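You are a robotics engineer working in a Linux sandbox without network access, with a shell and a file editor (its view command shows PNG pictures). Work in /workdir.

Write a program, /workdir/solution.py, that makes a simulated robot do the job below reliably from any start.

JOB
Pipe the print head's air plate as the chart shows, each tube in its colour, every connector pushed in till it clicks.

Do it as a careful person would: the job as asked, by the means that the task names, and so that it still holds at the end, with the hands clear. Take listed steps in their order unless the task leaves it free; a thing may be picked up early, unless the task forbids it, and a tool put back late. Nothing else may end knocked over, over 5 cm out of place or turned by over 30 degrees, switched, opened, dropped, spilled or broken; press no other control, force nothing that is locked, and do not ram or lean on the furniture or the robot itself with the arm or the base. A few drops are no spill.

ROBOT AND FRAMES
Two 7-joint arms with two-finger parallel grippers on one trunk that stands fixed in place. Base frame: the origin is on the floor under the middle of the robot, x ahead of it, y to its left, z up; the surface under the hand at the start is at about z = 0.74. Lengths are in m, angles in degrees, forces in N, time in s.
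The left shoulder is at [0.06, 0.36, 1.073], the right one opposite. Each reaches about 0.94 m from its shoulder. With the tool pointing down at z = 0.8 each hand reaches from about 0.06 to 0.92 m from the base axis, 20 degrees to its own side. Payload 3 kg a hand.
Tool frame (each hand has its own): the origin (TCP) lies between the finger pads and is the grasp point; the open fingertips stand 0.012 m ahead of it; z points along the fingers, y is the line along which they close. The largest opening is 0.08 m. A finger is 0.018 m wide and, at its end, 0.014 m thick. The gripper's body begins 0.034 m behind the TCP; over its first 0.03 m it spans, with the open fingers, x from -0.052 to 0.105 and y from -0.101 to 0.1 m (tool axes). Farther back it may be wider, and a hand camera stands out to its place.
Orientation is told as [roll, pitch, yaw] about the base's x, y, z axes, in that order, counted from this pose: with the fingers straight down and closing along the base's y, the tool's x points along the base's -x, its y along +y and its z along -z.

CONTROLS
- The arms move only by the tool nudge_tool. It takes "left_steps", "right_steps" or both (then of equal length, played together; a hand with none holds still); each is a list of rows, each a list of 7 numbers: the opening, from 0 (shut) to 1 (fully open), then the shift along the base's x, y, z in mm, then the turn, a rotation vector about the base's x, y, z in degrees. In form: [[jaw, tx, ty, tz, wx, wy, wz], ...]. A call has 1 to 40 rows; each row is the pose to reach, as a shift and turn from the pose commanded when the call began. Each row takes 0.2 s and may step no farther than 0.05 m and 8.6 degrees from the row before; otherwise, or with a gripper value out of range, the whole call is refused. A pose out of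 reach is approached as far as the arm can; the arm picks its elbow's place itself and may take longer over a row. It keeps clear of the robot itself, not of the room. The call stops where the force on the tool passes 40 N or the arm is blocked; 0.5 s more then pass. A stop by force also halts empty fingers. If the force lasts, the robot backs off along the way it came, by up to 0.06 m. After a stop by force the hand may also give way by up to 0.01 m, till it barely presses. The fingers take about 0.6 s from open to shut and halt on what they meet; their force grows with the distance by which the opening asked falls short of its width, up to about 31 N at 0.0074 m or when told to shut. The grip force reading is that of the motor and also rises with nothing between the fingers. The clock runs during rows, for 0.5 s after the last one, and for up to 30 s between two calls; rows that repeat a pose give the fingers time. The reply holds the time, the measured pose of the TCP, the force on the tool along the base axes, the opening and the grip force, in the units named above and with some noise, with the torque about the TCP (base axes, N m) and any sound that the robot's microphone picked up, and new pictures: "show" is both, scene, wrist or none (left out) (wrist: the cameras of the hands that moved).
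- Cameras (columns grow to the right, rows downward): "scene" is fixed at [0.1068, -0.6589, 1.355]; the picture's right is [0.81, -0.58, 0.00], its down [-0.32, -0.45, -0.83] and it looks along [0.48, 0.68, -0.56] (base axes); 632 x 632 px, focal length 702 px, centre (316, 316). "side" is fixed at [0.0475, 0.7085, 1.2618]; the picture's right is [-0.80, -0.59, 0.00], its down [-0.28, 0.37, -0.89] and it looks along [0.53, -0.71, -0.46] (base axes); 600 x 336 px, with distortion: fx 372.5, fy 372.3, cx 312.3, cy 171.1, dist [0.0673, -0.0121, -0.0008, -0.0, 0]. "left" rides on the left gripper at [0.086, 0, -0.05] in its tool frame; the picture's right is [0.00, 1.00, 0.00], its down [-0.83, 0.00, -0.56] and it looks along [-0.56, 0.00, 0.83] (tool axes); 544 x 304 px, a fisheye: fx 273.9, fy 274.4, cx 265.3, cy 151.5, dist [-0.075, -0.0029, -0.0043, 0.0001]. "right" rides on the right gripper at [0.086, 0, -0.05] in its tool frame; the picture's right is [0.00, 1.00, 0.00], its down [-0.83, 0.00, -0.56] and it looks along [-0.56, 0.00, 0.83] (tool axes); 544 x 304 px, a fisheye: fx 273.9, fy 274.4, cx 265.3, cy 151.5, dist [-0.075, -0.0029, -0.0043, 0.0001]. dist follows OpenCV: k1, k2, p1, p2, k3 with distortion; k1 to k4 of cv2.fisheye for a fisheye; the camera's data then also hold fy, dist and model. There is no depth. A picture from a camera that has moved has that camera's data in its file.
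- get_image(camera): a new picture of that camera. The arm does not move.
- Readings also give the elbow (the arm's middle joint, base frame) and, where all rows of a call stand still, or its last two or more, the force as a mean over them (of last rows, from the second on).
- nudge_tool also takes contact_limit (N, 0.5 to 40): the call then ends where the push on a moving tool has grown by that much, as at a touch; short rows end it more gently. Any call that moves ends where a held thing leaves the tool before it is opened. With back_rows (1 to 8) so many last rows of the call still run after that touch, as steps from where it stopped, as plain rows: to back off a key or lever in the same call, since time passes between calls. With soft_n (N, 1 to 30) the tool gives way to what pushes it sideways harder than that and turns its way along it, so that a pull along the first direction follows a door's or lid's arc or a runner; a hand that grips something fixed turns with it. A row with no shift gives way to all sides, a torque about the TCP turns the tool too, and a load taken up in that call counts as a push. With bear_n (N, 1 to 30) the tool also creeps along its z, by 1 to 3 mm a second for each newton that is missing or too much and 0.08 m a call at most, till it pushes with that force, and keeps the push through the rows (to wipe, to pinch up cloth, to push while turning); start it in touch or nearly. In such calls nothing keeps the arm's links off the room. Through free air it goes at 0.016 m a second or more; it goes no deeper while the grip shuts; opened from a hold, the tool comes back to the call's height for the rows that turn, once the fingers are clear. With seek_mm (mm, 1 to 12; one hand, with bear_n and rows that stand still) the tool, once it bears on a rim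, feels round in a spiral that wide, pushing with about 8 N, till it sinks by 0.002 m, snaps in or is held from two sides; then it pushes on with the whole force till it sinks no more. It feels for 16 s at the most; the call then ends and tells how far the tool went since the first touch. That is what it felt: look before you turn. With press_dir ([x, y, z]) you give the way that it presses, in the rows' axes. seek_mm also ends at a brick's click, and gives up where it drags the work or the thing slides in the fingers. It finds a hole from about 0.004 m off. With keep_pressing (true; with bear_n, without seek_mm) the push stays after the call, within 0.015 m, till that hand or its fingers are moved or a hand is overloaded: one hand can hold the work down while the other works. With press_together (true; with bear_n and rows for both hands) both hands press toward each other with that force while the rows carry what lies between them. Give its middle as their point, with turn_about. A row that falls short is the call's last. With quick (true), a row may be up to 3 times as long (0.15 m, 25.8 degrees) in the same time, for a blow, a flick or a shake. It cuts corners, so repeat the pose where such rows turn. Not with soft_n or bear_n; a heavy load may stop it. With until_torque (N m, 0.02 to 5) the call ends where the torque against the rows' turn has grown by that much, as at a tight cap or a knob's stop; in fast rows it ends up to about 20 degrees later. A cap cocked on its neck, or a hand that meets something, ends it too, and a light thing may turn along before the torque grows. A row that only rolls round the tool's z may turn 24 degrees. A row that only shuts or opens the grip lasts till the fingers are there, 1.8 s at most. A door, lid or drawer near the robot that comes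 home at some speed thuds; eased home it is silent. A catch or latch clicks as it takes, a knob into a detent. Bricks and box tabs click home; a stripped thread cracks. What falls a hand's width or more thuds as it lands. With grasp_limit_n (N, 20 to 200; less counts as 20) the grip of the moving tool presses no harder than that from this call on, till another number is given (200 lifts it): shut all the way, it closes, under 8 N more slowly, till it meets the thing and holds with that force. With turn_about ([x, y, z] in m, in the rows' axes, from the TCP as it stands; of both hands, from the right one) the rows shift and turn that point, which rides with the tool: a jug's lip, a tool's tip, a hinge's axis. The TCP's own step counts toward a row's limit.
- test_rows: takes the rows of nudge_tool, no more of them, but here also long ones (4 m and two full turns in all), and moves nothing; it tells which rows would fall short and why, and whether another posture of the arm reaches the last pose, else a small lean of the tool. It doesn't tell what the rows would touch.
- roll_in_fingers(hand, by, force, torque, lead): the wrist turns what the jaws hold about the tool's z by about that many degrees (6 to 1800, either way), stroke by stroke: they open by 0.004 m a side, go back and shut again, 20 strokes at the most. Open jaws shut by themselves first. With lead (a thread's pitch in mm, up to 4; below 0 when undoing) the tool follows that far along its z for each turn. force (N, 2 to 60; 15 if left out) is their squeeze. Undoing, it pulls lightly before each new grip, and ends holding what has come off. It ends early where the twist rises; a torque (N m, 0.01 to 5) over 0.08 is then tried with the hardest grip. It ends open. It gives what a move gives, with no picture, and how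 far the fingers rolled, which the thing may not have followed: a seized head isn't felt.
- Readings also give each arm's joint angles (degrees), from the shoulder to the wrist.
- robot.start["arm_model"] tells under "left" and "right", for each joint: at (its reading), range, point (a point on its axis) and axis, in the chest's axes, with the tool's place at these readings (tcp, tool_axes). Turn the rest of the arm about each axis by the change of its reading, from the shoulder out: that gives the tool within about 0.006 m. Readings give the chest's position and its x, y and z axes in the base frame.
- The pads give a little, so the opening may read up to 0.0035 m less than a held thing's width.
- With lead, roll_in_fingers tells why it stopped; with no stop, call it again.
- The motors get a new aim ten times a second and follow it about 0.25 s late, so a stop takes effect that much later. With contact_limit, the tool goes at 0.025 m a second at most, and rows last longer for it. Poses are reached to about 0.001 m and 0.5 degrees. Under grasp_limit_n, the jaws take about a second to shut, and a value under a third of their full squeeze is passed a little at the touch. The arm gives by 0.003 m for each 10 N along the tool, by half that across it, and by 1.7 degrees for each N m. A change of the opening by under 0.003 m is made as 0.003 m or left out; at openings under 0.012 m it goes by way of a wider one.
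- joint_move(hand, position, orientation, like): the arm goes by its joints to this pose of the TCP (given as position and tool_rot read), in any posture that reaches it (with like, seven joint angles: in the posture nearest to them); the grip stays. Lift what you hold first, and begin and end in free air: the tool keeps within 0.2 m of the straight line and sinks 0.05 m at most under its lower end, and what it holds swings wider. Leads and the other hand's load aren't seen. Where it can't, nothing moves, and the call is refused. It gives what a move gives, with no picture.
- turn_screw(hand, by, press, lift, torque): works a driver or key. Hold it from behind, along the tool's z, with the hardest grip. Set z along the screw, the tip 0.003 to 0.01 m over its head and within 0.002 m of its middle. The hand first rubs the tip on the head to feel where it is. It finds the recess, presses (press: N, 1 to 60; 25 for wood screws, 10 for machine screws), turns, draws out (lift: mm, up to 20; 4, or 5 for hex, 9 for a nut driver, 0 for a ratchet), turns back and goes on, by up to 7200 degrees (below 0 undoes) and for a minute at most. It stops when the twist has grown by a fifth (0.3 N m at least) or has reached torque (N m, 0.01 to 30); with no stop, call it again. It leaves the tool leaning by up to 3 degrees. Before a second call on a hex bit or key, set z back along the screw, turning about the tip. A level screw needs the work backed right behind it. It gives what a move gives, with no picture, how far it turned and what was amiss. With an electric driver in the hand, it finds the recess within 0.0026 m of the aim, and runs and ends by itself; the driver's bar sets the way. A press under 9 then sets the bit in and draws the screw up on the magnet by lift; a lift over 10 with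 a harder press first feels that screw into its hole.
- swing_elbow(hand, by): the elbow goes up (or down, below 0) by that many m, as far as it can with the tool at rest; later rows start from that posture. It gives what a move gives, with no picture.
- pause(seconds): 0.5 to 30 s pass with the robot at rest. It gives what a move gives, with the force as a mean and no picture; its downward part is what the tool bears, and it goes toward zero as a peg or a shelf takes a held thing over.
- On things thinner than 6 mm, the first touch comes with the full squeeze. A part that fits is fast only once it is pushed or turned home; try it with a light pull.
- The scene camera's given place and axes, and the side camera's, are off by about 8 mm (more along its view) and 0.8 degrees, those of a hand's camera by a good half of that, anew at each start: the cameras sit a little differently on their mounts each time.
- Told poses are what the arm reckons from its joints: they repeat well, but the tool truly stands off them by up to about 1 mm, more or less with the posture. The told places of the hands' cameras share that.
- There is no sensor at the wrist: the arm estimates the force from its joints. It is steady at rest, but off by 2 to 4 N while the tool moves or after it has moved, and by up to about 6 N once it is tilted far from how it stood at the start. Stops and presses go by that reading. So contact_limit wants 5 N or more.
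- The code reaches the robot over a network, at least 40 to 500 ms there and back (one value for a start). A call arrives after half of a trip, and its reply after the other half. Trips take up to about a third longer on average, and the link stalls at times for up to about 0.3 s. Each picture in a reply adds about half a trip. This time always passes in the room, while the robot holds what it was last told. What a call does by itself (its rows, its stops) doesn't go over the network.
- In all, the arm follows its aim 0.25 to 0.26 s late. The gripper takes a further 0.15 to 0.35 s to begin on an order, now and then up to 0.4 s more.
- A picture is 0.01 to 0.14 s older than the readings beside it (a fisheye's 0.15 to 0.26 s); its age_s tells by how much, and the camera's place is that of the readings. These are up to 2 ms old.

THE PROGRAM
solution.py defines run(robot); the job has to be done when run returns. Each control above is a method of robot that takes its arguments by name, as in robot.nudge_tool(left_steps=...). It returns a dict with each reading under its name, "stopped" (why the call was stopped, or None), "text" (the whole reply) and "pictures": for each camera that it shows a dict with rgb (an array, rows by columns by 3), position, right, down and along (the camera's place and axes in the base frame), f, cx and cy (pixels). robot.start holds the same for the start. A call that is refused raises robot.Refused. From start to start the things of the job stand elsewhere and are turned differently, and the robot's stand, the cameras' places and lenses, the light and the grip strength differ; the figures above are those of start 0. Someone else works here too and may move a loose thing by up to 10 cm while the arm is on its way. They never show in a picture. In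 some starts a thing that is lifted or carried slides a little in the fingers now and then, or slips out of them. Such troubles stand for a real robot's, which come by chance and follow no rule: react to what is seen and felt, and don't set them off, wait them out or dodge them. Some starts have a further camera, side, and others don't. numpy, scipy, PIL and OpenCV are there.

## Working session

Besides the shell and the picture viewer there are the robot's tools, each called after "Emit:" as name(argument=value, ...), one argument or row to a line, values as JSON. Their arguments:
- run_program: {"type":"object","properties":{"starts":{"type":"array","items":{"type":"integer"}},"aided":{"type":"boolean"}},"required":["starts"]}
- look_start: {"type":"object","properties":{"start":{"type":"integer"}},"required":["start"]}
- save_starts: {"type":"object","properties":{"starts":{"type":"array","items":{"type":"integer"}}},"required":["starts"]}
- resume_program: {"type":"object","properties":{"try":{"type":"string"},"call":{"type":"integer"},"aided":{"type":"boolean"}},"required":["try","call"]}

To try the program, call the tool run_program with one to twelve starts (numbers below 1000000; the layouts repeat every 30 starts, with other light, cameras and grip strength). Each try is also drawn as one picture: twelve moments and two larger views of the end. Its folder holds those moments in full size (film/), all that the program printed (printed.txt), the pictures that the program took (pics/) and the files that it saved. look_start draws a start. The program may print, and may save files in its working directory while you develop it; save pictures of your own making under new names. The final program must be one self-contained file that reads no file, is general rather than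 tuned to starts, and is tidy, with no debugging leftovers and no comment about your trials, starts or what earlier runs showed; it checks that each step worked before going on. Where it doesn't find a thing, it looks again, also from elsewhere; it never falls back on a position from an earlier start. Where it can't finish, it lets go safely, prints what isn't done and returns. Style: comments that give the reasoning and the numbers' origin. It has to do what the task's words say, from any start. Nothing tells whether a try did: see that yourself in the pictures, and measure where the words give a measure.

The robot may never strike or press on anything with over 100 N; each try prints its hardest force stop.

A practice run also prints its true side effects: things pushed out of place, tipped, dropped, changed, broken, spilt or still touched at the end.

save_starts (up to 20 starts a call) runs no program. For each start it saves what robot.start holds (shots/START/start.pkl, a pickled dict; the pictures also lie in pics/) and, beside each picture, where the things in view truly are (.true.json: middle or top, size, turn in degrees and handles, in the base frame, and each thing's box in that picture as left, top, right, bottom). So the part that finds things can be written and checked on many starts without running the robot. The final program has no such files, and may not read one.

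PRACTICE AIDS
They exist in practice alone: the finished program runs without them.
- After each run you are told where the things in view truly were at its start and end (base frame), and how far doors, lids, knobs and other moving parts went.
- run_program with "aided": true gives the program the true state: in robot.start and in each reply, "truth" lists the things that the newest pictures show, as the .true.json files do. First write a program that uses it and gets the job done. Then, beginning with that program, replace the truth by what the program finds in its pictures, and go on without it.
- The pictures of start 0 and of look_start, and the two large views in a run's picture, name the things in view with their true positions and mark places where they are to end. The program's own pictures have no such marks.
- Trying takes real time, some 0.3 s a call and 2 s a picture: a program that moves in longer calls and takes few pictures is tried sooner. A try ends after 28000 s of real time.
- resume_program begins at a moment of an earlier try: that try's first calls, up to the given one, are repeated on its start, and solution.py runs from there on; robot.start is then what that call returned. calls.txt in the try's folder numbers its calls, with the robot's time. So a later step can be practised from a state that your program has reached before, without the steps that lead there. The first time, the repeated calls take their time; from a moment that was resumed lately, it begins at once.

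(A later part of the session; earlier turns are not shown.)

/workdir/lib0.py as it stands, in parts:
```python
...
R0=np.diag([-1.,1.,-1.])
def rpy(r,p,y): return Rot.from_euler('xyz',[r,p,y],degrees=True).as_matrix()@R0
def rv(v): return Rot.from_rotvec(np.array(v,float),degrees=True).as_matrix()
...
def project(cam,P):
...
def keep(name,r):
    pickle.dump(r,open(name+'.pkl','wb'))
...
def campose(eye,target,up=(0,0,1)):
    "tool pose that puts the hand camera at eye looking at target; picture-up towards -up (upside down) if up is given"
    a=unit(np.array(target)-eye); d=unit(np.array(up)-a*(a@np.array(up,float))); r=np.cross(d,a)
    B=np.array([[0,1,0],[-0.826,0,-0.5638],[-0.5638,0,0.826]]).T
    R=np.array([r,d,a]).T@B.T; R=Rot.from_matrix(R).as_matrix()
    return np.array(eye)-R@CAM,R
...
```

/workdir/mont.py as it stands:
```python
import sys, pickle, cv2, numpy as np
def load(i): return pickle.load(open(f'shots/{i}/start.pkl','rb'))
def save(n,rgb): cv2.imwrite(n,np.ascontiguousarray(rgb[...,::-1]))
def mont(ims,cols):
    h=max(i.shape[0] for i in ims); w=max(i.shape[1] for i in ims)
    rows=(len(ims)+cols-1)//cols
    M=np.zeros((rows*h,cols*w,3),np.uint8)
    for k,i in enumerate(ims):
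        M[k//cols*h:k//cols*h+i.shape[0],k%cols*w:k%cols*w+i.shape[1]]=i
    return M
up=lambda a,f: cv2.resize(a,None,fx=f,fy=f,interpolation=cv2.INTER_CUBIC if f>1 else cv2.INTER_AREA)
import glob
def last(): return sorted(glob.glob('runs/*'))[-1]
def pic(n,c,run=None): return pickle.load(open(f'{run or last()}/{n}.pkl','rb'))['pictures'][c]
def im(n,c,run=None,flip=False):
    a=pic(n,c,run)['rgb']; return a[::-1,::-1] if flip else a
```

```bash
cd /workdir && cat t1.py && cat t2.py && ls runs runs/003_start0 shots/0 shots/0/pics
```

```text
from mont import *
from lib0 import *
def ortho(cam,c,half,res,z):
    n=int(half/res); g=np.arange(-n,n+1)*res
    P=np.stack(np.broadcast_arrays(c[0]-g[:,None],c[1]-g[None,:],z),-1)
    uv=project(cam,P).astype(np.float32)
    return cv2.remap(cam['rgb'],uv[...,0],uv[...,1],cv2.INTER_CUBIC)
if __name__=='__main__':
    L=lambda k: pickle.load(open(f'runs/003_start0/v{k}.pkl','rb'))['pictures']['right']
    ims=[ortho(L(2),(.487,-.0545),.025,.000125,.792),ortho(L(4),(.651,.1247),.025,.000125,.792),ortho(L(3),(.503,.0788),.025,.000125,.792),ortho(L(10),(.526,-.222),.05,.00025,.7465),ortho(L(9),(.526,-.222),.05,.00025,.7465),ortho(L(3),(.502,.152),.025,.000125,.792)]
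    save('v/a.png',mont(ims,3))
    print(ims[0][200,::10])
from mont import *
from lib0 import *
from t1 import ortho
from scipy.optimize import least_squares
from scipy import ndimage as ndi
P0=dict(AIR=(.502,.152),P=(.503,.079),A1=(.5255,.0085),B1=(.4887,.0086),A2=(.5237,-.0546),B2=(.487,-.0545),A3=(.524,-.116),B3=(.487,-.115),SD=(.6516,.188),SU=(.651,.125),FD=(.652,.067),FU=(.651,.0035),LD=(.649,-.056),LU=(.648,-.119))
names=list(P0); X=np.array([[*P0[n],0.8] for n in names])
def ring(cam,p,search=0.012):
    res=0.00025; half=search+0.008
    uv=project(cam,p)
    if not(10<uv[0]<534 and 8<uv[1]<296): return None
    im=ortho(cam,p,half,res,p[2]).astype(np.float32)
    b=(im[...,2]-im[...,0])/(im.sum(-1).mean()/3+1)
    b=np.clip(b,0,None)
    g=np.arange(-28,29)*res; r=np.hypot(g[:,None],g[None,:])
    T=(np.clip((r-0.004)/0.001+.5,0,1)).astype(np.float32); M=(r<0.0065).astype(np.float32)
    T0=(T-(T*M).sum()/M.sum())*M
    s=cv2.matchTemplate(b,T,cv2.TM_CCOEFF_NORMED,mask=M); s[~np.isfinite(s)]=0
    c=cv2.matchTemplate(b,T0,cv2.TM_CCORR)/(T0*T0).sum()
    s=np.where(c>0.15,s,0)
    i,j=np.unravel_index(s.argmax(),s.shape)
    if s[i,j]<0.8 or min(i,j)<1 or max(i,j)>=s.shape[0]-1: return None
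    sub=lambda a,b,c:(a-c)/(2*(a-2*b+c))
    di,dj=sub(s[i-1,j],s[i,j],s[i+1,j]),sub(s[i,j-1],s[i,j],s[i,j+1])
    n=(s.shape[0]-1)/2
    q=p+[-(i+di-n)*res,-(j+dj-n)*res,0]
    return project(cam,q),s[i,j]
def adj(cam,x):
    B=np.array([cam['right'],cam['down'],cam['along']]).T
    c=dict(cam); c['position']=cam['position']+B@x[:3]; B2=B@Rot.from_rotvec(x[3:6]).as_matrix()
    c['right'],c['down'],c['along']=B2.T
    if len(x)>6: c['f']=cam['f']*(1+x[6]); c['fy']=cam['fy']*(1+x[6])
    return c
if __name__=='__main__':
  cams=[pickle.load(open(f'runs/003_start0/v{k}.pkl','rb'))['pictures']['right'] for k in range(11)]
  x=np.zeros(7)
  for it in range(3):
    obs=[]
    for k,c in enumerate(cams):
        for i in range(14):
            o=ring(adj(c,x),X[i],0.012 if it==0 else 0.004)
            if o: obs.append((k,i,o[0]))
    K=np.array([o[0] for o in obs]); I=np.array([o[1] for o in obs]); U=np.array([o[2] for o in obs])
    def f(v):
        Y=v[7:].reshape(-1,3); e=np.zeros((len(obs),2))
        for k,c in enumerate(cams): e[K==k]=project(adj(c,v[:7]),Y[I[K==k]])-U[K==k]
        return e.ravel()
    s=least_squares(f,np.r_[x,X.ravel()],loss='soft_l1',f_scale=0.5,x_scale=0.001); x=s.x[:7]; X=s.x[7:].reshape(-1,3)
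    e=s.fun.reshape(-1,2)
    print(len(obs),np.sqrt((e**2).mean()),np.median(abs(e)),x[:3]*1000,np.degrees(x[3:6]),x[6])
  for k in range(11): print(k,(K==k).sum(),e[K==k].mean(0).round(2),e[K==k].std(0).round(2))
  c=X[8:,:2].mean(0); d=unit(X[8,:2]-X[13,:2]); Rm=np.array([[d[1],-d[0]],d]); print(c,np.degrees(np.arctan2(-d[0],d[1])))
  for n,p in zip(names,X): print(n,p.round(4),((p[:2]-c)@Rm.T*1000).round(1))
  pickle.dump((x,X),open('cal0.pkl','wb'))
runs:
003_start0
004_start0
005_start0
006_start0
007_start0
008_start0
009_start0
010_start0

runs/003_start0:
calls.txt
film
film.png
pics
printed.txt
solution.py
v0.pkl
v1.pkl
v10.pkl
v2.pkl
v3.pkl
v4.pkl
v5.pkl
v6.pkl
v7.pkl
v8.pkl
v9.pkl

shots/0:
pics
start.pkl

shots/0/pics:
000_left.json
000_left.png
000_left.true.json
000_right.json
000_right.png
000_right.true.json
000_scene.json
000_scene.png
000_scene.true.json
000_side.json
000_side.png
000_side.true.json
```

View /workdir/start0/pics/000_scene.png

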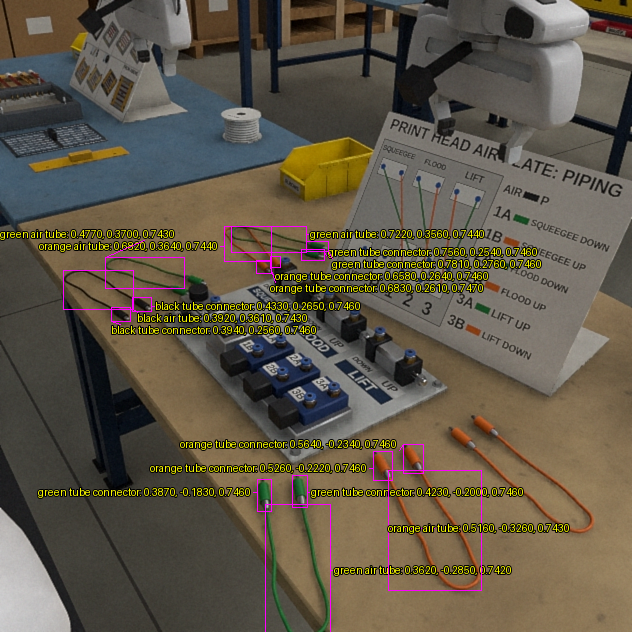

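```bash
cd /workdir && ls runs/008_start0 runs/009_start0 | tr '\n' ' ' && python3 -c "
from mont import *
s=load(0)
print([k for k in s]); 
import pprint; pprint.pprint(s['arm_model']['right'],width=200,compact=True)
print(s['text'][:1500])
print({k:v for k,v in s['pictures']['left'].items() if k!='rgb'})
"; cat runs/010_start0/calls.txt | cut -c1-200
```

```text
runs/008_start0: calls.txt film film.png pics printed.txt solution.py  runs/009_start0: a4.pkl a5.pkl calls.txt film film.png pics printed.txt solution.py ['stopped', 'text', 'clock', 'left_position', 'left_tool_rot', 'left_ft_force', 'left_ft_torque', 'left_opening', 'left_grasp_force', 'left_joint angles', 'left_elbow', 'right_position', 'right_tool_rot', 'right_ft_force', 'right_ft_torque', 'right_opening', 'right_grasp_force', 'right_joint angles', 'right_elbow', 'chest position', 'chest axes', 'pictures', 'arm_model']
{'at': [13.61, 13.92, 4.25, 94.98, -1.08, 71.15, 18.13],
 'axis': [[0.0, 0.0, 1.0], [-0.2353, 0.9719, 0.0], [0.2337, 0.0566, 0.9707], [-0.3045, 0.9523, 0.0178], [0.8996, 0.2937, -0.3231], [-0.3104, 0.9506, 0.0], [0.0, 0.0, -1.0]],
 'point': [[0.06, -0.36, 0.0], [0.06, -0.36, 0.0], [0.1339, -0.3421, 0.3067], [0.21, -0.3174, 0.2869], [0.5813, -0.1978, 0.2409], [0.5813, -0.1978, 0.2409], [0.665, -0.1705, 0.1339]],
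 'range': [[-164.0, 164.0], [-99.0, 99.0], [-164.0, 164.0], [6.0, 174.0], [-164.0, 164.0], [-33.0, 179.0], [-209.0, 119.0]],
 'slides': [False, False, False, False, False, False, False],
 'tcp': [0.665, -0.1705, 0.0339],
 'tool_axes': [[-1.0, 0.0008, -0.0001], [0.0008, 1.0, 0.0], [0.0, 0.0, -1.0]]}
clock: 0.0
left_position: [0.5599, 0.4122, 1.0769]
left_tool_rot: [0.0, 0.0, 0.0]
left_ft_force: [0.0, 0.0, 0.0]
left_ft_torque: [0.0, 0.0, 0.0]
left_opening: 0.08
left_grasp_force: 0.1
left_joint angles: [-3.8, -7.9, -2.1, 126.8, -0.3, 61.1, -5.7]
left_elbow: [0.0979, 0.3662, 1.3969]
right_position: [0.665, -0.1706, 1.1069]
right_tool_rot: [0.0, 0.0, -0.1]
right_ft_force: [0.0, 0.0, 0.0]
right_ft_torque: [0.0, 0.0, 0.0]
right_opening: 0.08
right_grasp_force: 0.0
right_joint angles: [13.6, 13.9, 4.2, 95.0, -1.1, 71.1, 18.1]
right_elbow: [0.2101, -0.317, 1.3599]
chest position: [-0.0001, 0.0, 1.073]
chest axes: [[1.0, -0.0002, 0.0], [0.0002, 1.0, 0.0], [0.0, 0.0, 1.0]]
{'position': array([0.4726, 0.4131, 1.1272]), 'right': array([-2.e-04,  1.e+00, -3.e-04]), 'down': array([8.259e-01, 3.000e-04, 5.639e-01]), 'along': array([ 0.5639, -0.    , -0.8259]), 'f': 273.9, 'cx': 265.3, 'cy': 151.5, 'fy': 274.4, 'dist': array([-0.075 , -0.0029, -0.0043,  0.0001]), 'model': 'fisheye', 'age_s': 0.21}
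1 3.8 s nudge_tool
2 5.1 s nudge_tool
3 7.0 s nudge_tool
4 8.9 s nudge_tool
5 11.6 s nudge_tool
6 15.4 s nudge_tool
7 19.1 s nudge_tool
8 19.3 s get_image
```

```bash
cd /workdir && cat > lib1.py <<'EOF'
def euler_of(R):
    r,p,y=Rot.from_matrix(R@R0).as_euler('xyz',degrees=True); return r,p,y
class Rig:
    "both arms; rows are reckoned from the measured poses"
    def __init__(s,robot):
        s.robot=robot; s.r=robot.start
        s.jaw={h:(0 if s.r[h+'_grasp_force']>5 else min(1,s.r[h+'_opening']/0.08)) for h in('left','right')}
    def pose(s,h): return pose(s.r,h)
    def go(s,left=None,right=None,hold=0,step=0.04,turn=8,show=None,**kw):
        goal={h:g for h,g in(('left',left),('right',right)) if g is not None}
        paths={}; n=1
        for h,g in goal.items():
            p,R=s.pose(h); q=p if g.get('p') is None else np.array(g['p'],float); Q=R if g.get('R') is None else g['R']
            if 'jaw' in g: s.jaw[h]=g['jaw']
            w=Rot.from_matrix(Q@R.T).as_rotvec(degrees=True)
            n=max(n,int(np.ceil(max(np.linalg.norm(q-p)/step,np.linalg.norm(w)/turn))))
            paths[h]=(p,R,q,w)
        ts=list(np.arange(1,n+1)/n)+[1]*hold; t0=0
        while ts:
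            part,ts=ts[:40],ts[40:]
            a={h+'_steps':[[float(s.jaw[h])]+((q-p)*(t-t0)*1000).tolist()+(w*(t-t0)).tolist() for t in part] for h,(p,R,q,w) in paths.items()}
            if show and not ts: a['show']=show
            s.r=s.robot.nudge_tool(**a,**kw); t0=part[-1]
            if s.r['stopped']: print('STOP',str(s.r['stopped'])[:300]); return s.r
        for h,(p,R,q,w) in paths.items():
            p2,R2=s.pose(h); e=np.linalg.norm(p2-q); a=np.degrees(Rot.from_matrix(R2@(rv(w)@R).T).magnitude())
            if e>0.004 or a>2: print('OFF',h,round(e,4),round(a,1))
        return s.r
    def info(s,t,*hs):
        r=s.r
        for h in hs: print(t,h[0],r['clock'],r[h+'_position'],r[h+'_tool_rot'],'F',r[h+'_ft_force'],'op',r[h+'_opening'],'q',np.round(r[h+'_joint angles']).astype(int).tolist(),[l[:150] for l in r['text'].split('\n') if not l.startswith(('left_','right_','chest','clock','left j','right j','stopped'))])
def G(p=None,R=None,**k): return dict(p=p,R=R,**k)
def conns(r,zmin=0.76): return [t for t in r['truth'] if 'connector' in t['name'] and t['centre'][2]>zmin]
def short(ts): return [(t['name'][0],t['centre'],t.get('tilt'),t.get('yaw')) for t in ts]
EOF
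cat > exp.py <<'EOF'
def run(robot):
    g=Rig(robot); t0=time.time()
    print([t for t in robot.start['truth'] if t['centre'][1]<0])
    c=np.array([.423,-.200,.7465]); az=65
    d=np.array([np.cos(np.radians(az)),np.sin(np.radians(az)),0])
    R=rpy(0,50,az-180); p=c-0.005*d
    g.go(right=G(p+[0,0,.15],R,jaw=0.28)); g.info('over','right')
    g.go(right=G(p+[0,0,.03])); g.go(right=G(p+[0,0,.008]),contact_limit=6,hold=1); g.info('down','right')
    g.go(right=G(jaw=0),hold=3); g.info('grip','right')
    g.go(right=G([.45,-.2,1.1]),left=G(*campose(np.array([.4,.1,1.15]),(.45,-.25,1.05))),step=.025)
    g.go(right=G([.48,-.15,1.33],rpy(0,50,-90)),step=.02,hold=1); g.info('up','right','left')
    print('real',time.time()-t0); t0=time.time()
    for k in range(12):
        r=robot.get_image(camera='left'); print(short(conns(r)))
    print('real',time.time()-t0); t0=time.time()
    keep('a0',r); keep('s0',g.go(right=G(),show='both')); g.info('x','right')
    r=robot.pause(seconds=10);print('real',time.time()-t0)
    for k in range(4):
        r=robot.get_image(camera='left'); print(short(conns(r)))
EOF
cat lib0.py lib1.py exp.py > solution.py; python3 -c "
from mont import *
import json
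t=json.load(open('shots/0/pics/000_scene.true.json'))
for x in (t if isinstance(t,list) else t['things']): print(x)
" | head -20
```

```text
{'name': 'black air tube', 'centre': [0.392, 0.361, 0.743], 'corners': [[0.428, 0.285, 0.746], [0.391, 0.431, 0.742], [0.361, 0.423, 0.742], [0.389, 0.277, 0.746]], 'top_z': 0.746, 'box': [63, 270, 133, 309]}
{'name': 'black tube connector', 'centre': [0.394, 0.256, 0.746], 'size': [0.013, 0.013, 0.046], 'yaw': 31.0, 'tilt': 90, 'foot_top_z': [0.74, 0.753], 'box': [111, 307, 130, 321]}
{'name': 'black tube connector', 'centre': [0.433, 0.265, 0.746], 'size': [0.013, 0.013, 0.046], 'yaw': -178.0, 'tilt': 90, 'foot_top_z': [0.74, 0.753], 'box': [132, 297, 151, 311]}
{'name': 'green air tube', 'centre': [0.722, 0.356, 0.744], 'corners': [[0.773, 0.295, 0.746], [0.701, 0.421, 0.747], [0.673, 0.402, 0.743], [0.747, 0.272, 0.746]], 'top_z': 0.747, 'box': [231, 226, 306, 252]}
{'name': 'green tube connector', 'centre': [0.756, 0.254, 0.746], 'size': [0.013, 0.013, 0.046], 'yaw': -155.0, 'tilt': 90, 'foot_top_z': [0.739, 0.754], 'box': [301, 249, 324, 260]}
{'name': 'green tube connector', 'centre': [0.781, 0.276, 0.746], 'size': [0.013, 0.013, 0.046], 'yaw': -157.0, 'tilt': 90, 'foot_top_z': [0.739, 0.754], 'box': [306, 241, 328, 251]}
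{'name': 'orange air tube', 'centre': [0.682, 0.364, 0.744], 'corners': [[0.71, 0.423, 0.742], [0.678, 0.432, 0.742], [0.659, 0.284, 0.746], [0.686, 0.282, 0.747]], 'top_z': 0.747, 'box': [224, 226, 271, 261]}
{'name': 'orange tube connector', 'centre': [0.658, 0.264, 0.746], 'size': [0.013, 0.013, 0.046], 'yaw': 174.0, 'tilt': 90, 'foot_top_z': [0.74, 0.753], 'box': [256, 260, 271, 273]}
{'name': 'orange tube connector', 'centre': [0.683, 0.261, 0.747], 'size': [0.013, 0.013, 0.046], 'yaw': -153.0, 'tilt': 90, 'foot_top_z': [0.74, 0.753], 'box': [270, 256, 280, 267]}
{'name': 'green air tube', 'centre': [0.362, -0.285, 0.742], 'corners': [[0.414, -0.218, 0.746], [0.378, -0.202, 0.746], [0.322, -0.341, 0.738], [0.35, -0.352, 0.742]], 'top_z': 0.746, 'box': [265, 504, 330, 632]}
{'name': 'green tube connector', 'centre': [0.387, -0.183, 0.746], 'size': [0.013, 0.013, 0.046], 'yaw': -24.0, 'tilt': 90, 'foot_top_z': [0.739, 0.754], 'box': [257, 479, 271, 511]}
{'name': 'green tube connector', 'centre': [0.423, -0.2, 0.746], 'size': [0.013, 0.013, 0.046], 'yaw': -24.0, 'tilt': 90, 'foot_top_z': [0.739, 0.754], 'box': [292, 475, 307, 507]}
{'name': 'orange air tube', 'centre': [0.516, -0.326, 0.743], 'corners': [[0.558, -0.254, 0.746], [0.52, -0.242, 0.746], [0.483, -0.39, 0.742], [0.51, -0.396, 0.742]], 'top_z': 0.746, 'box': [388, 470, 481, 590]}
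{'name': 'orange tube connector', 'centre': [0.526, -0.222, 0.746], 'size': [0.013, 0.013, 0.046], 'yaw': 87.0, 'tilt': 90, 'foot_top_z': [0.74, 0.753], 'box': [373, 451, 392, 480]}
{'name': 'orange tube connector', 'centre': [0.564, -0.234, 0.746], 'size': [0.013, 0.013, 0.046], 'yaw': 2.0, 'tilt': 90, 'foot_top_z': [0.74, 0.753], 'box': [403, 444, 423, 473]}
{'name': 'green air tube', 'centre': [0.477, 0.37, 0.743], 'corners': [[0.529, 0.304, 0.746], [0.461, 0.438, 0.742], [0.434, 0.424, 0.742], [0.493, 0.287, 0.746]], 'top_z': 0.746, 'box': [105, 257, 184, 288]}
```

Emit:
run_program(
  starts=[0],
  aided=true,
)

```text
start 0: the program ran to its end; ended at 34 s after 24 calls; force stops 0; side effects: air plugb is still touched; picture: runs/011_start0/film.png
truly, at the start (base frame, m): black air tube middle [0.392, 0.361, 0.743]; black tube connector middle [0.394, 0.256, 0.746], turned 31.0 degrees; black tube connector middle [0.433, 0.265, 0.746], turned -178.0 degrees; green air tube middle [0.722, 0.356, 0.744]; green tube connector middle [0.756, 0.254, 0.746], turned -155.0 degrees; green tube connector middle [0.781, 0.276, 0.746], turned -157.0 degrees; orange air tube middle [0.682, 0.364, 0.744]; orange tube connector middle [0.658, 0.264, 0.746], turned 174.0 degrees; orange tube connector middle [0.683, 0.261, 0.747], turned -153.0 degrees; green air tube middle [0.362, -0.285, 0.742]; green tube connector middle [0.387, -0.183, 0.746], turned -24.0 degrees; green tube connector middle [0.423, -0.2, 0.746], turned -24.0 degrees; orange air tube middle [0.516, -0.326, 0.743]; orange tube connector middle [0.526, -0.222, 0.746], turned 87.0 degrees; orange tube connector middle [0.564, -0.234, 0.746], turned 2.0 degrees; green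 air tube middle [0.477, 0.37, 0.743]
truly, at the end (base frame, m): black air tube middle [0.392, 0.361, 0.743]; black tube connector middle [0.394, 0.256, 0.746], turned 31.0 degrees; black tube connector middle [0.433, 0.265, 0.746], turned -178.0 degrees; green air tube middle [0.722, 0.356, 0.744]; green tube connector middle [0.756, 0.254, 0.746], turned -155.0 degrees; green tube connector middle [0.781, 0.276, 0.746], turned -157.0 degrees; orange air tube middle [0.682, 0.364, 0.744]; orange tube connector middle [0.658, 0.264, 0.746], turned 174.0 degrees; orange tube connector middle [0.683, 0.261, 0.747], turned -153.0 degrees; green air tube middle [0.487, -0.208, 1.178]; green tube connector middle [0.472, -0.208, 0.996], turned 71.0 degrees; green tube connector middle [0.48, -0.144, 1.321], turned 0.0 degrees; orange air tube middle [0.516, -0.326, 0.743]; orange tube connector middle [0.526, -0.222, 0.746], turned 87.0 degrees; orange tube connector middle [0.564, -0.234, 0.746], turned 2.0 degrees; green air tube middle [0.477, 0.37, 0.743]
26, -0.222, 0.746], 'size': [0.013, 0.013, 0.046], 'yaw': 87.0, 'tilt': 90, 'foot_top_z': [0.74, 0.753]}, {'name': 'orange tube connector', 'centre': [0.564, -0.234, 0.746], 'size': [0.013, 0.013, 0.046], 'yaw': 2.0, 'tilt': 90, 'foot_top_z': [0.74, 0.753]}]
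over r 3.9 [0.4209, -0.2046, 0.8961] [0.4, 50.0, -114.7] F [-0.8, -0.7, -1.0] op 0.0222 q [13, -7, 2, 162, 107, 38, 32] []
STOP stopped in row 2 (right hand): the force on the tool changed by as much as was asked; the commanded pose now lies on the row's line, as far along as the tool got
down r 7.4 [0.4207, -0.2043, 0.7549] [0.4, 49.9, -114.5] F [-2.9, -1.3, -0.1] op 0.0222 q [11, 23, 1, 152, 124, 47, 5] []
grip r 9.3 [0.4207, -0.2043, 0.7549] [0.4, 49.9, -114.5] F [-3.0, -1.3, -0.4] op 0.012 q [11, 23, 1, 152, 124, 47, 5] []
up r 16.9 [0.4799, -0.1495, 1.3294] [0.2, 49.8, -90.1] F [-2.6, -2.6, -0.1] op 0.012 q [10, -24, -1, 117, 49, 81, 94] []
up l 16.9 [0.4132, 0.0031, 1.1671] [-0.2, -39.9, -81.7] F [1.1, 2.5, -1.0] op 0.08 q [39, -24, 1, 140, 42, 41, -68] []
real 28.65147042274475
[('g', [0.468, -0.185, 0.997], 9, 68.0), ('g', [0.48, -0.144, 1.321], 90, 0.0)]
[('g', [0.469, -0.19, 0.997], 8, 69.0), ('g', [0.48, -0.144, 1.321], 90, 0.0)]
[('g', [0.47, -0.195, 0.996], 7, 69.0), ('g', [0.48, -0.144, 1.321], 90, 0.0)]
[('g', [0.471, -0.199, 0.996], 6, 70.0), ('g', [0.48, -0.144, 1.321], 90, 0.0)]
[('g', [0.471, -0.202, 0.996], 5, 70.0), ('g', [0.48, -0.144, 1.321], 90, 0.0)]
[('g', [0.471, -0.204, 0.996], 5, 71.0), ('g', [0.48, -0.144, 1.321], 90, 0.0)]
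[('g', [0.472, -0.205, 0.996], 4, 71.0), ('g', [0.48, -0.144, 1.321], 90, 0.0)]
[('g', [0.472, -0.207, 0.996], 4, 71.0), ('g', [0.48, -0.144, 1.321], 90, 0.0)]
[('g', [0.472, -0.208, 0.996], 4, 71.0), ('g', [0.48, -0.144, 1.321], 90, 0.0)]
[('g', [0.472, -0.208, 0.996], 4, 71.0), ('g', [0.48, -0.144, 1.321], 90, 0.0)]
[('g', [0.472, -0.208, 0.996], 4, 71.0), ('g', [0.48, -0.144, 1.321], 90, 0.0)]
[('g', [0.472, -0.208, 0.996], 4, 71.0), ('g', [0.48, -0.144, 1.321], 90, 0.0)]
real 17.38387131690979
x r 21.5 [0.4799, -0.1496, 1.3293] [0.2, 49.8, -90.1] F [-2.5, -2.6, -0.2] op 0.012 q [10, -24, -1, 117, 49, 81, 94] []
real 14.028525352478027
[('g', [0.472, -0.208, 0.996], 4, 71.0), ('g', [0.48, -0.144, 1.321], 90, 0.0)]
[('g', [0.472, -0.208, 0.996], 4, 71.0), ('g', [0.48, -0.144, 1.321], 90, 0.0)]
[('g', [0.472, -0.208, 0.996], 4, 71.0), ('g', [0.48, -0.144, 1.321], 90, 0.0)]
[('g', [0.472, -0.208, 0.996], 4, 71.0), ('g', [0.48, -0.144, 1.321], 90, 0.0)]
```

```bash
cd /workdir && python3 t2.py | tail -16 && cat > t4.py <<'EOF'
from mont import *
from lib0 import *
import json
L=dict(AIR=(.5043,.1437),P=(.5065,.0732),A1=(.531,.0044),B1=(.494,.0044),A2=(.531,-.0576),B2=(.494,-.0576),A3=(.531,-.1196),B3=(.494,-.1196),SD=(.658,.1885),SU=(.658,.1244),FD=(.658,.0665),FU=(.658,.0027),LD=(.658,-.0553),LU=(.658,-.119))
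X=np.array(list(L.values()))-[.58,.03]
res=.001; xs=np.arange(.25,.9,res); ys=np.arange(-.5,.4,res)
def resp(cam):
    P=np.stack(np.broadcast_arrays(xs[:,None],ys[None,:],.796),-1)
    uv=project(cam,P).astype(np.float32); uv[((P-cam['position'])@cam['along'])<0.02]=-9
    im=cv2.remap(cam['rgb'],uv[...,0],uv[...,1],cv2.INTER_LINEAR).astype(np.float32)
    b=np.clip((im[...,2]-im[...,0])/(cam['rgb'].mean()),0,None)
    g=np.arange(-11,12); r=np.hypot(g[:,None],g[None,:])
    ring=((r>4)&(r<7)).astype('f'); ring/=ring.sum(); inner=(r<3).astype('f'); inner/=inner.sum(); out=((r>8)&(r<11)).astype('f'); out/=out.sum()
    f=lambda k: cv2.filter2D(b,-1,k)
    return np.clip(f(ring)-f(out),0,.2)
out={}
for i in range(30):
    s=load(i); best=[]
    for n,cam in s['pictures'].items():
        if n=='side': continue
        m=cv2.dilate(resp(cam),np.ones((3,3))); bb=(0,)
        for yaw in np.arange(-30,30.1,1):
            Q=X@rv([0,0,yaw])[:2,:2].T; o=np.round(Q/res).astype(int); M=np.pad(m,250)
            S=sum(M[250+a:250+a+len(xs),250+b:250+b+len(ys)] for a,b in o)
            k=np.unravel_index(S.argmax(),S.shape)
            if S.max()>bb[0]: bb=(round(float(S.max()),2),n,round(xs[k[0]],3),round(ys[k[1]],3),yaw)
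        best.append(bb)
    best.sort(reverse=True); print(i,[tuple(map(lambda v:v if isinstance(v,str) else float(v),b)) for b in best[:2]]); out[i]=best[0][2:]
pickle.dump(out,open('plates.pkl','wb'))
EOF
python3 t4.py
```

```text
10 2 [ 0.18 -0.01] [0.1  0.13]
[ -1.34681889 -45.39689706] -25.566486710733805
AIR [0.5043 0.1437 0.7978] [-17983.5  41880.3]
P [0.5065 0.0732 0.7969] [-17951.1  41817.8]
A1 [0.5309 0.0044 0.7964] [-17899.4  41766.2]
B1 [0.4939 0.0044 0.7967] [-17932.8  41750.2]
A2 [ 0.531  -0.0575  0.7966] [-17872.6  41710.4]
B2 [ 0.4942 -0.0576  0.7965] [-17905.8  41694.4]
A3 [ 0.5312 -0.1195  0.7964] [-17845.7  41654.5]
B3 [ 0.4943 -0.1196  0.7965] [-17879.   41638.5]
SD [ 39.8904 -41.6809   4.08  ] [35595.8 21148.4]
SU [0.6577 0.1244 0.7972] [-17836.9  41929.2]
FD [0.6581 0.0665 0.7966] [-17811.5  41877.1]
FU [0.6577 0.0027 0.7961] [-17784.3  41819.4]
LD [ 0.658  -0.0553  0.7958] [-17759.   41767.2]
LU [ -50.6029 -230.8387  -43.6418] [  35595.8 -188541.2]
0 [(2.8, 'scene', 0.571, 0.029, 0.0), (2.25, 'left', 0.577, 0.038, 0.0)]
1 [(2.8, 'scene', 0.519, -0.123, 1.0), (2.8, 'right', 0.529, -0.116, 1.0)]
2 [(2.8, 'scene', 0.539, -0.075, 1.0), (1.79, 'left', 0.524, -0.067, 0.0)]
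3 [(2.47, 'left', 0.632, 0.029, 0.0), (2.32, 'right', 0.626, 0.035, 0.0)]
4 [(2.8, 'scene', 0.556, -0.102, 0.0), (2.8, 'right', 0.571, -0.121, 0.0)]
5 [(2.8, 'scene', 0.629, -0.012, 1.0), (2.79, 'left', 0.625, -0.019, 0.0)]
6 [(2.8, 'scene', 0.481, -0.051, 1.0), (1.36, 'left', 0.48, -0.068, 0.0)]
7 [(2.8, 'scene', 0.629, -0.157, 0.0), (2.8, 'right', 0.624, -0.175, 0.0)]
8 [(2.61, 'scene', 0.473, -0.088, 0.0), (1.2, 'right', 0.476, -0.121, -1.0)]
9 [(2.8, 'scene', 0.516, -0.128, 0.0), (2.48, 'left', 0.536, -0.118, -1.0)]
10 [(2.8, 'scene', 0.581, 0.03, 1.0), (2.77, 'right', 0.578, 0.035, 0.0)]
11 [(2.46, 'scene', 0.595, 0.037, 2.0), (1.68, 'left', 0.576, 0.034, 0.0)]
12 [(2.8, 'scene', 0.54, -0.107, 1.0), (2.4, 'right', 0.53, -0.119, 0.0)]
13 [(2.8, 'scene', 0.47, -0.076, 0.0), (1.2, 'right', 0.48, -0.072, -1.0)]
14 [(2.8, 'scene', 0.57, -0.077, 0.0), (2.8, 'right', 0.579, -0.073, 0.0)]
15 [(2.8, 'scene', 0.458, -0.08, 1.0), (1.21, 'right', 0.485, -0.069, 1.0)]
16 [(2.8, 'left', 0.582, -0.113, 1.0), (2.67, 'scene', 0.586, -0.141, -1.0)]
17 [(2.8, 'scene', 0.474, -0.11, 0.0), (1.2, 'right', 0.475, -0.116, 0.0)]
18 [(2.77, 'scene', 0.56, -0.113, 1.0), (2.71, 'right', 0.573, -0.116, 1.0)]
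19 [(2.8, 'scene', 0.51, -0.161, 0.0), (2.54, 'left', 0.524, -0.163, -1.0)]
20 [(2.79, 'right', 0.623, 0.028, 0.0), (2.76, 'scene', 0.634, 0.054, 0.0)]
21 [(2.8, 'scene', 0.519, -0.036, 1.0), (1.13, 'right', 0.528, -0.083, 0.0)]
22 [(2.8, 'scene', 0.592, -0.185, 0.0), (2.8, 'right', 0.572, -0.166, 0.0)]
23 [(2.8, 'scene', 0.606, -0.025, 0.0), (2.8, 'right', 0.63, -0.017, 0.0)]
24 [(2.8, 'scene', 0.63, -0.026, 1.0), (2.35, 'left', 0.623, -0.02, 0.0)]
25 [(2.8, 'scene', 0.472, -0.013, 0.0), (1.9, 'right', 0.483, -0.025, 0.0)]
26 [(2.8, 'scene', 0.572, -0.069, 1.0), (2.8, 'right', 0.577, -0.075, 0.0)]
27 [(2.77, 'right', 0.531, -0.166, 0.0), (2.73, 'scene', 0.542, -0.207, -1.0)]
28 [(2.8, 'scene', 0.538, -0.072, -1.0), (1.74, 'left', 0.529, -0.057, 0.0)]
29 [(2.8, 'scene', 0.566, -0.164, 0.0), (2.74, 'right', 0.573, -0.173, 0.0)]/workdir/t2.py:51: RuntimeWarning: Mean of empty slice.
  for k in range(11): print(k,(K==k).sum(),e[K==k].mean(0).round(2),e[K==k].std(0).round(2))
numpy/_core/_methods.py:136: RuntimeWarning: invalid value encountered in divide
  ret = um.true_divide(
numpy/_core/_methods.py:222: RuntimeWarning: Degrees of freedom <= 0 for slice
  ret = _var(a, axis=axis, dtype=dtype, out=out, ddof=ddof,
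numpy/_core/_methods.py:180: RuntimeWarning: invalid value encountered in divide
  arrmean = um.true_divide(arrmean, div, out=arrmean,
numpy/_core/_methods.py:211: RuntimeWarning: invalid value encountered in divide
  ret = um.true_divide(
```

```bash
cd /workdir && python3 -c "
from mont import *
s=pickle.load(open(last()+'/s0.pkl','rb'))['pictures']; print(list(s))
a=im('a0','left',flip=True)
save('v/a.png',np.hstack([s['scene']['rgb'],mont([a,s['right']['rgb']],1)[:632] if False else np.pad(mont([a,s['right']['rgb']],1),((0,24),(0,0),(0,0)))]))"
```

```text
['scene', 'right']
```

View /workdir/v/a.png

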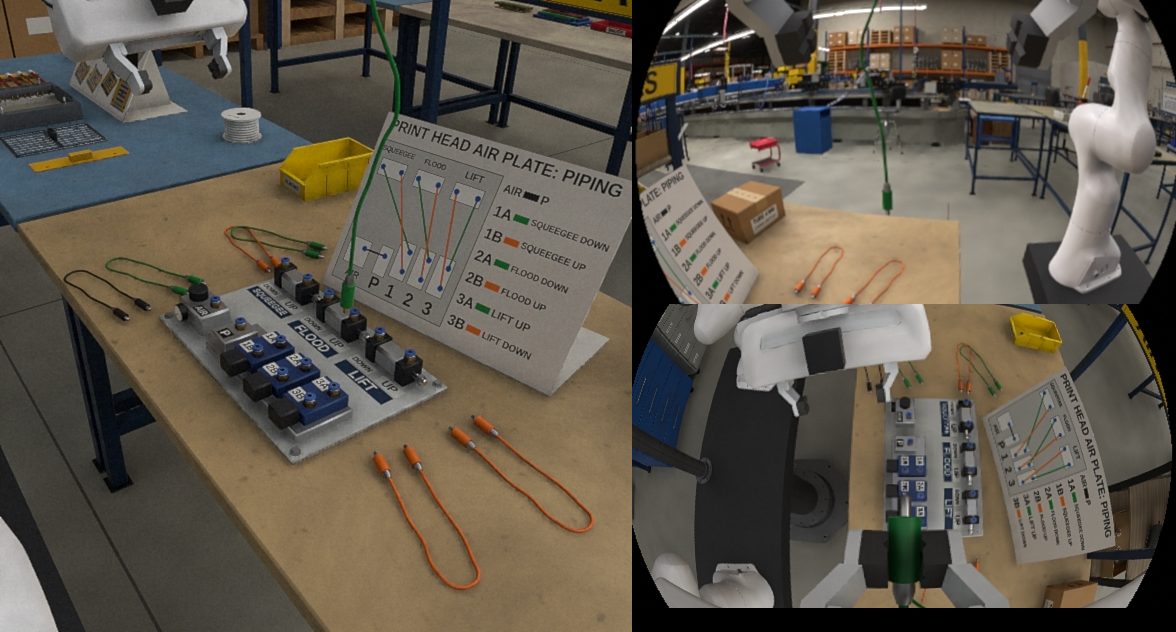

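```bash
cd /workdir && ls runs/011_start0/pics | head -12; cat runs/011_start0/pics/$(ls runs/011_start0/pics | grep 'left.json' | tail -1); echo; df -h . | tail -1; python3 -c "
from mont import *
import numpy as np
P=np.array([[*load(i)['left_position'],*load(i)['right_position'],load(i)['left_tool_rot'][2],load(i)['right_tool_rot'][2],*load(i)['chest position']] for i in range(30)]); print(P.min(0),P.max(0))
print([ (load(i)['arm_model']['right']['point'][0]) for i in range(0,30,6)])
import json,glob
zs=[]
for i in range(30):
  T={}
  for f in glob.glob(f'shots/{i}/pics/*.true.json'):
    t=json.load(open(f)); t=t if isinstance(t,list) else t['things']
    zs+=[x['centre'][2] for x in t if 'conn' in x['name']]
print(np.unique(zs,return_counts=True))
"
```

```text
000_left.json
000_left.png
000_right.json
000_right.png
000_scene.json
000_scene.png
000_side.json
000_side.png
009_left.json
009_left.png
010_left.json
010_left.png
{"position": [0.3985, 0.1015, 1.1501], "right": [0.9898, 0.1431, -0.001], "down": [0.04, -0.2703, 0.962], "along": [0.1374, -0.9521, -0.2733], "f": 273.9, "cx": 265.3, "cy": 151.5, "fy": 274.4, "dist": [-0.075, -0.0029, -0.0043, 0.0001], "model": "fisheye", "age_s": 0.213}
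/dev/vda        252G  1.6G   80G   2% /
[ 4.0620e-01  6.0500e-02  1.0067e+00  4.6610e-01 -4.1980e-01  1.0079e+00
 -2.0000e-01 -2.0000e-01 -2.0000e-04 -1.0000e-04  1.0728e+00] [ 6.6180e-01  4.1220e-01  1.1082e+00  6.6900e-01 -6.6400e-02  1.1069e+00
  1.0000e-01  1.0000e-01  2.0000e-04  2.0000e-04  1.0732e+00]
[[0.06, -0.36, 0.0], [0.06, -0.36, 0.0], [0.06, -0.36, 0.0], [0.06, -0.36, 0.0], [0.06, -0.36, 0.0]]
(array([0.746, 0.747]), array([1164,   36]))
```

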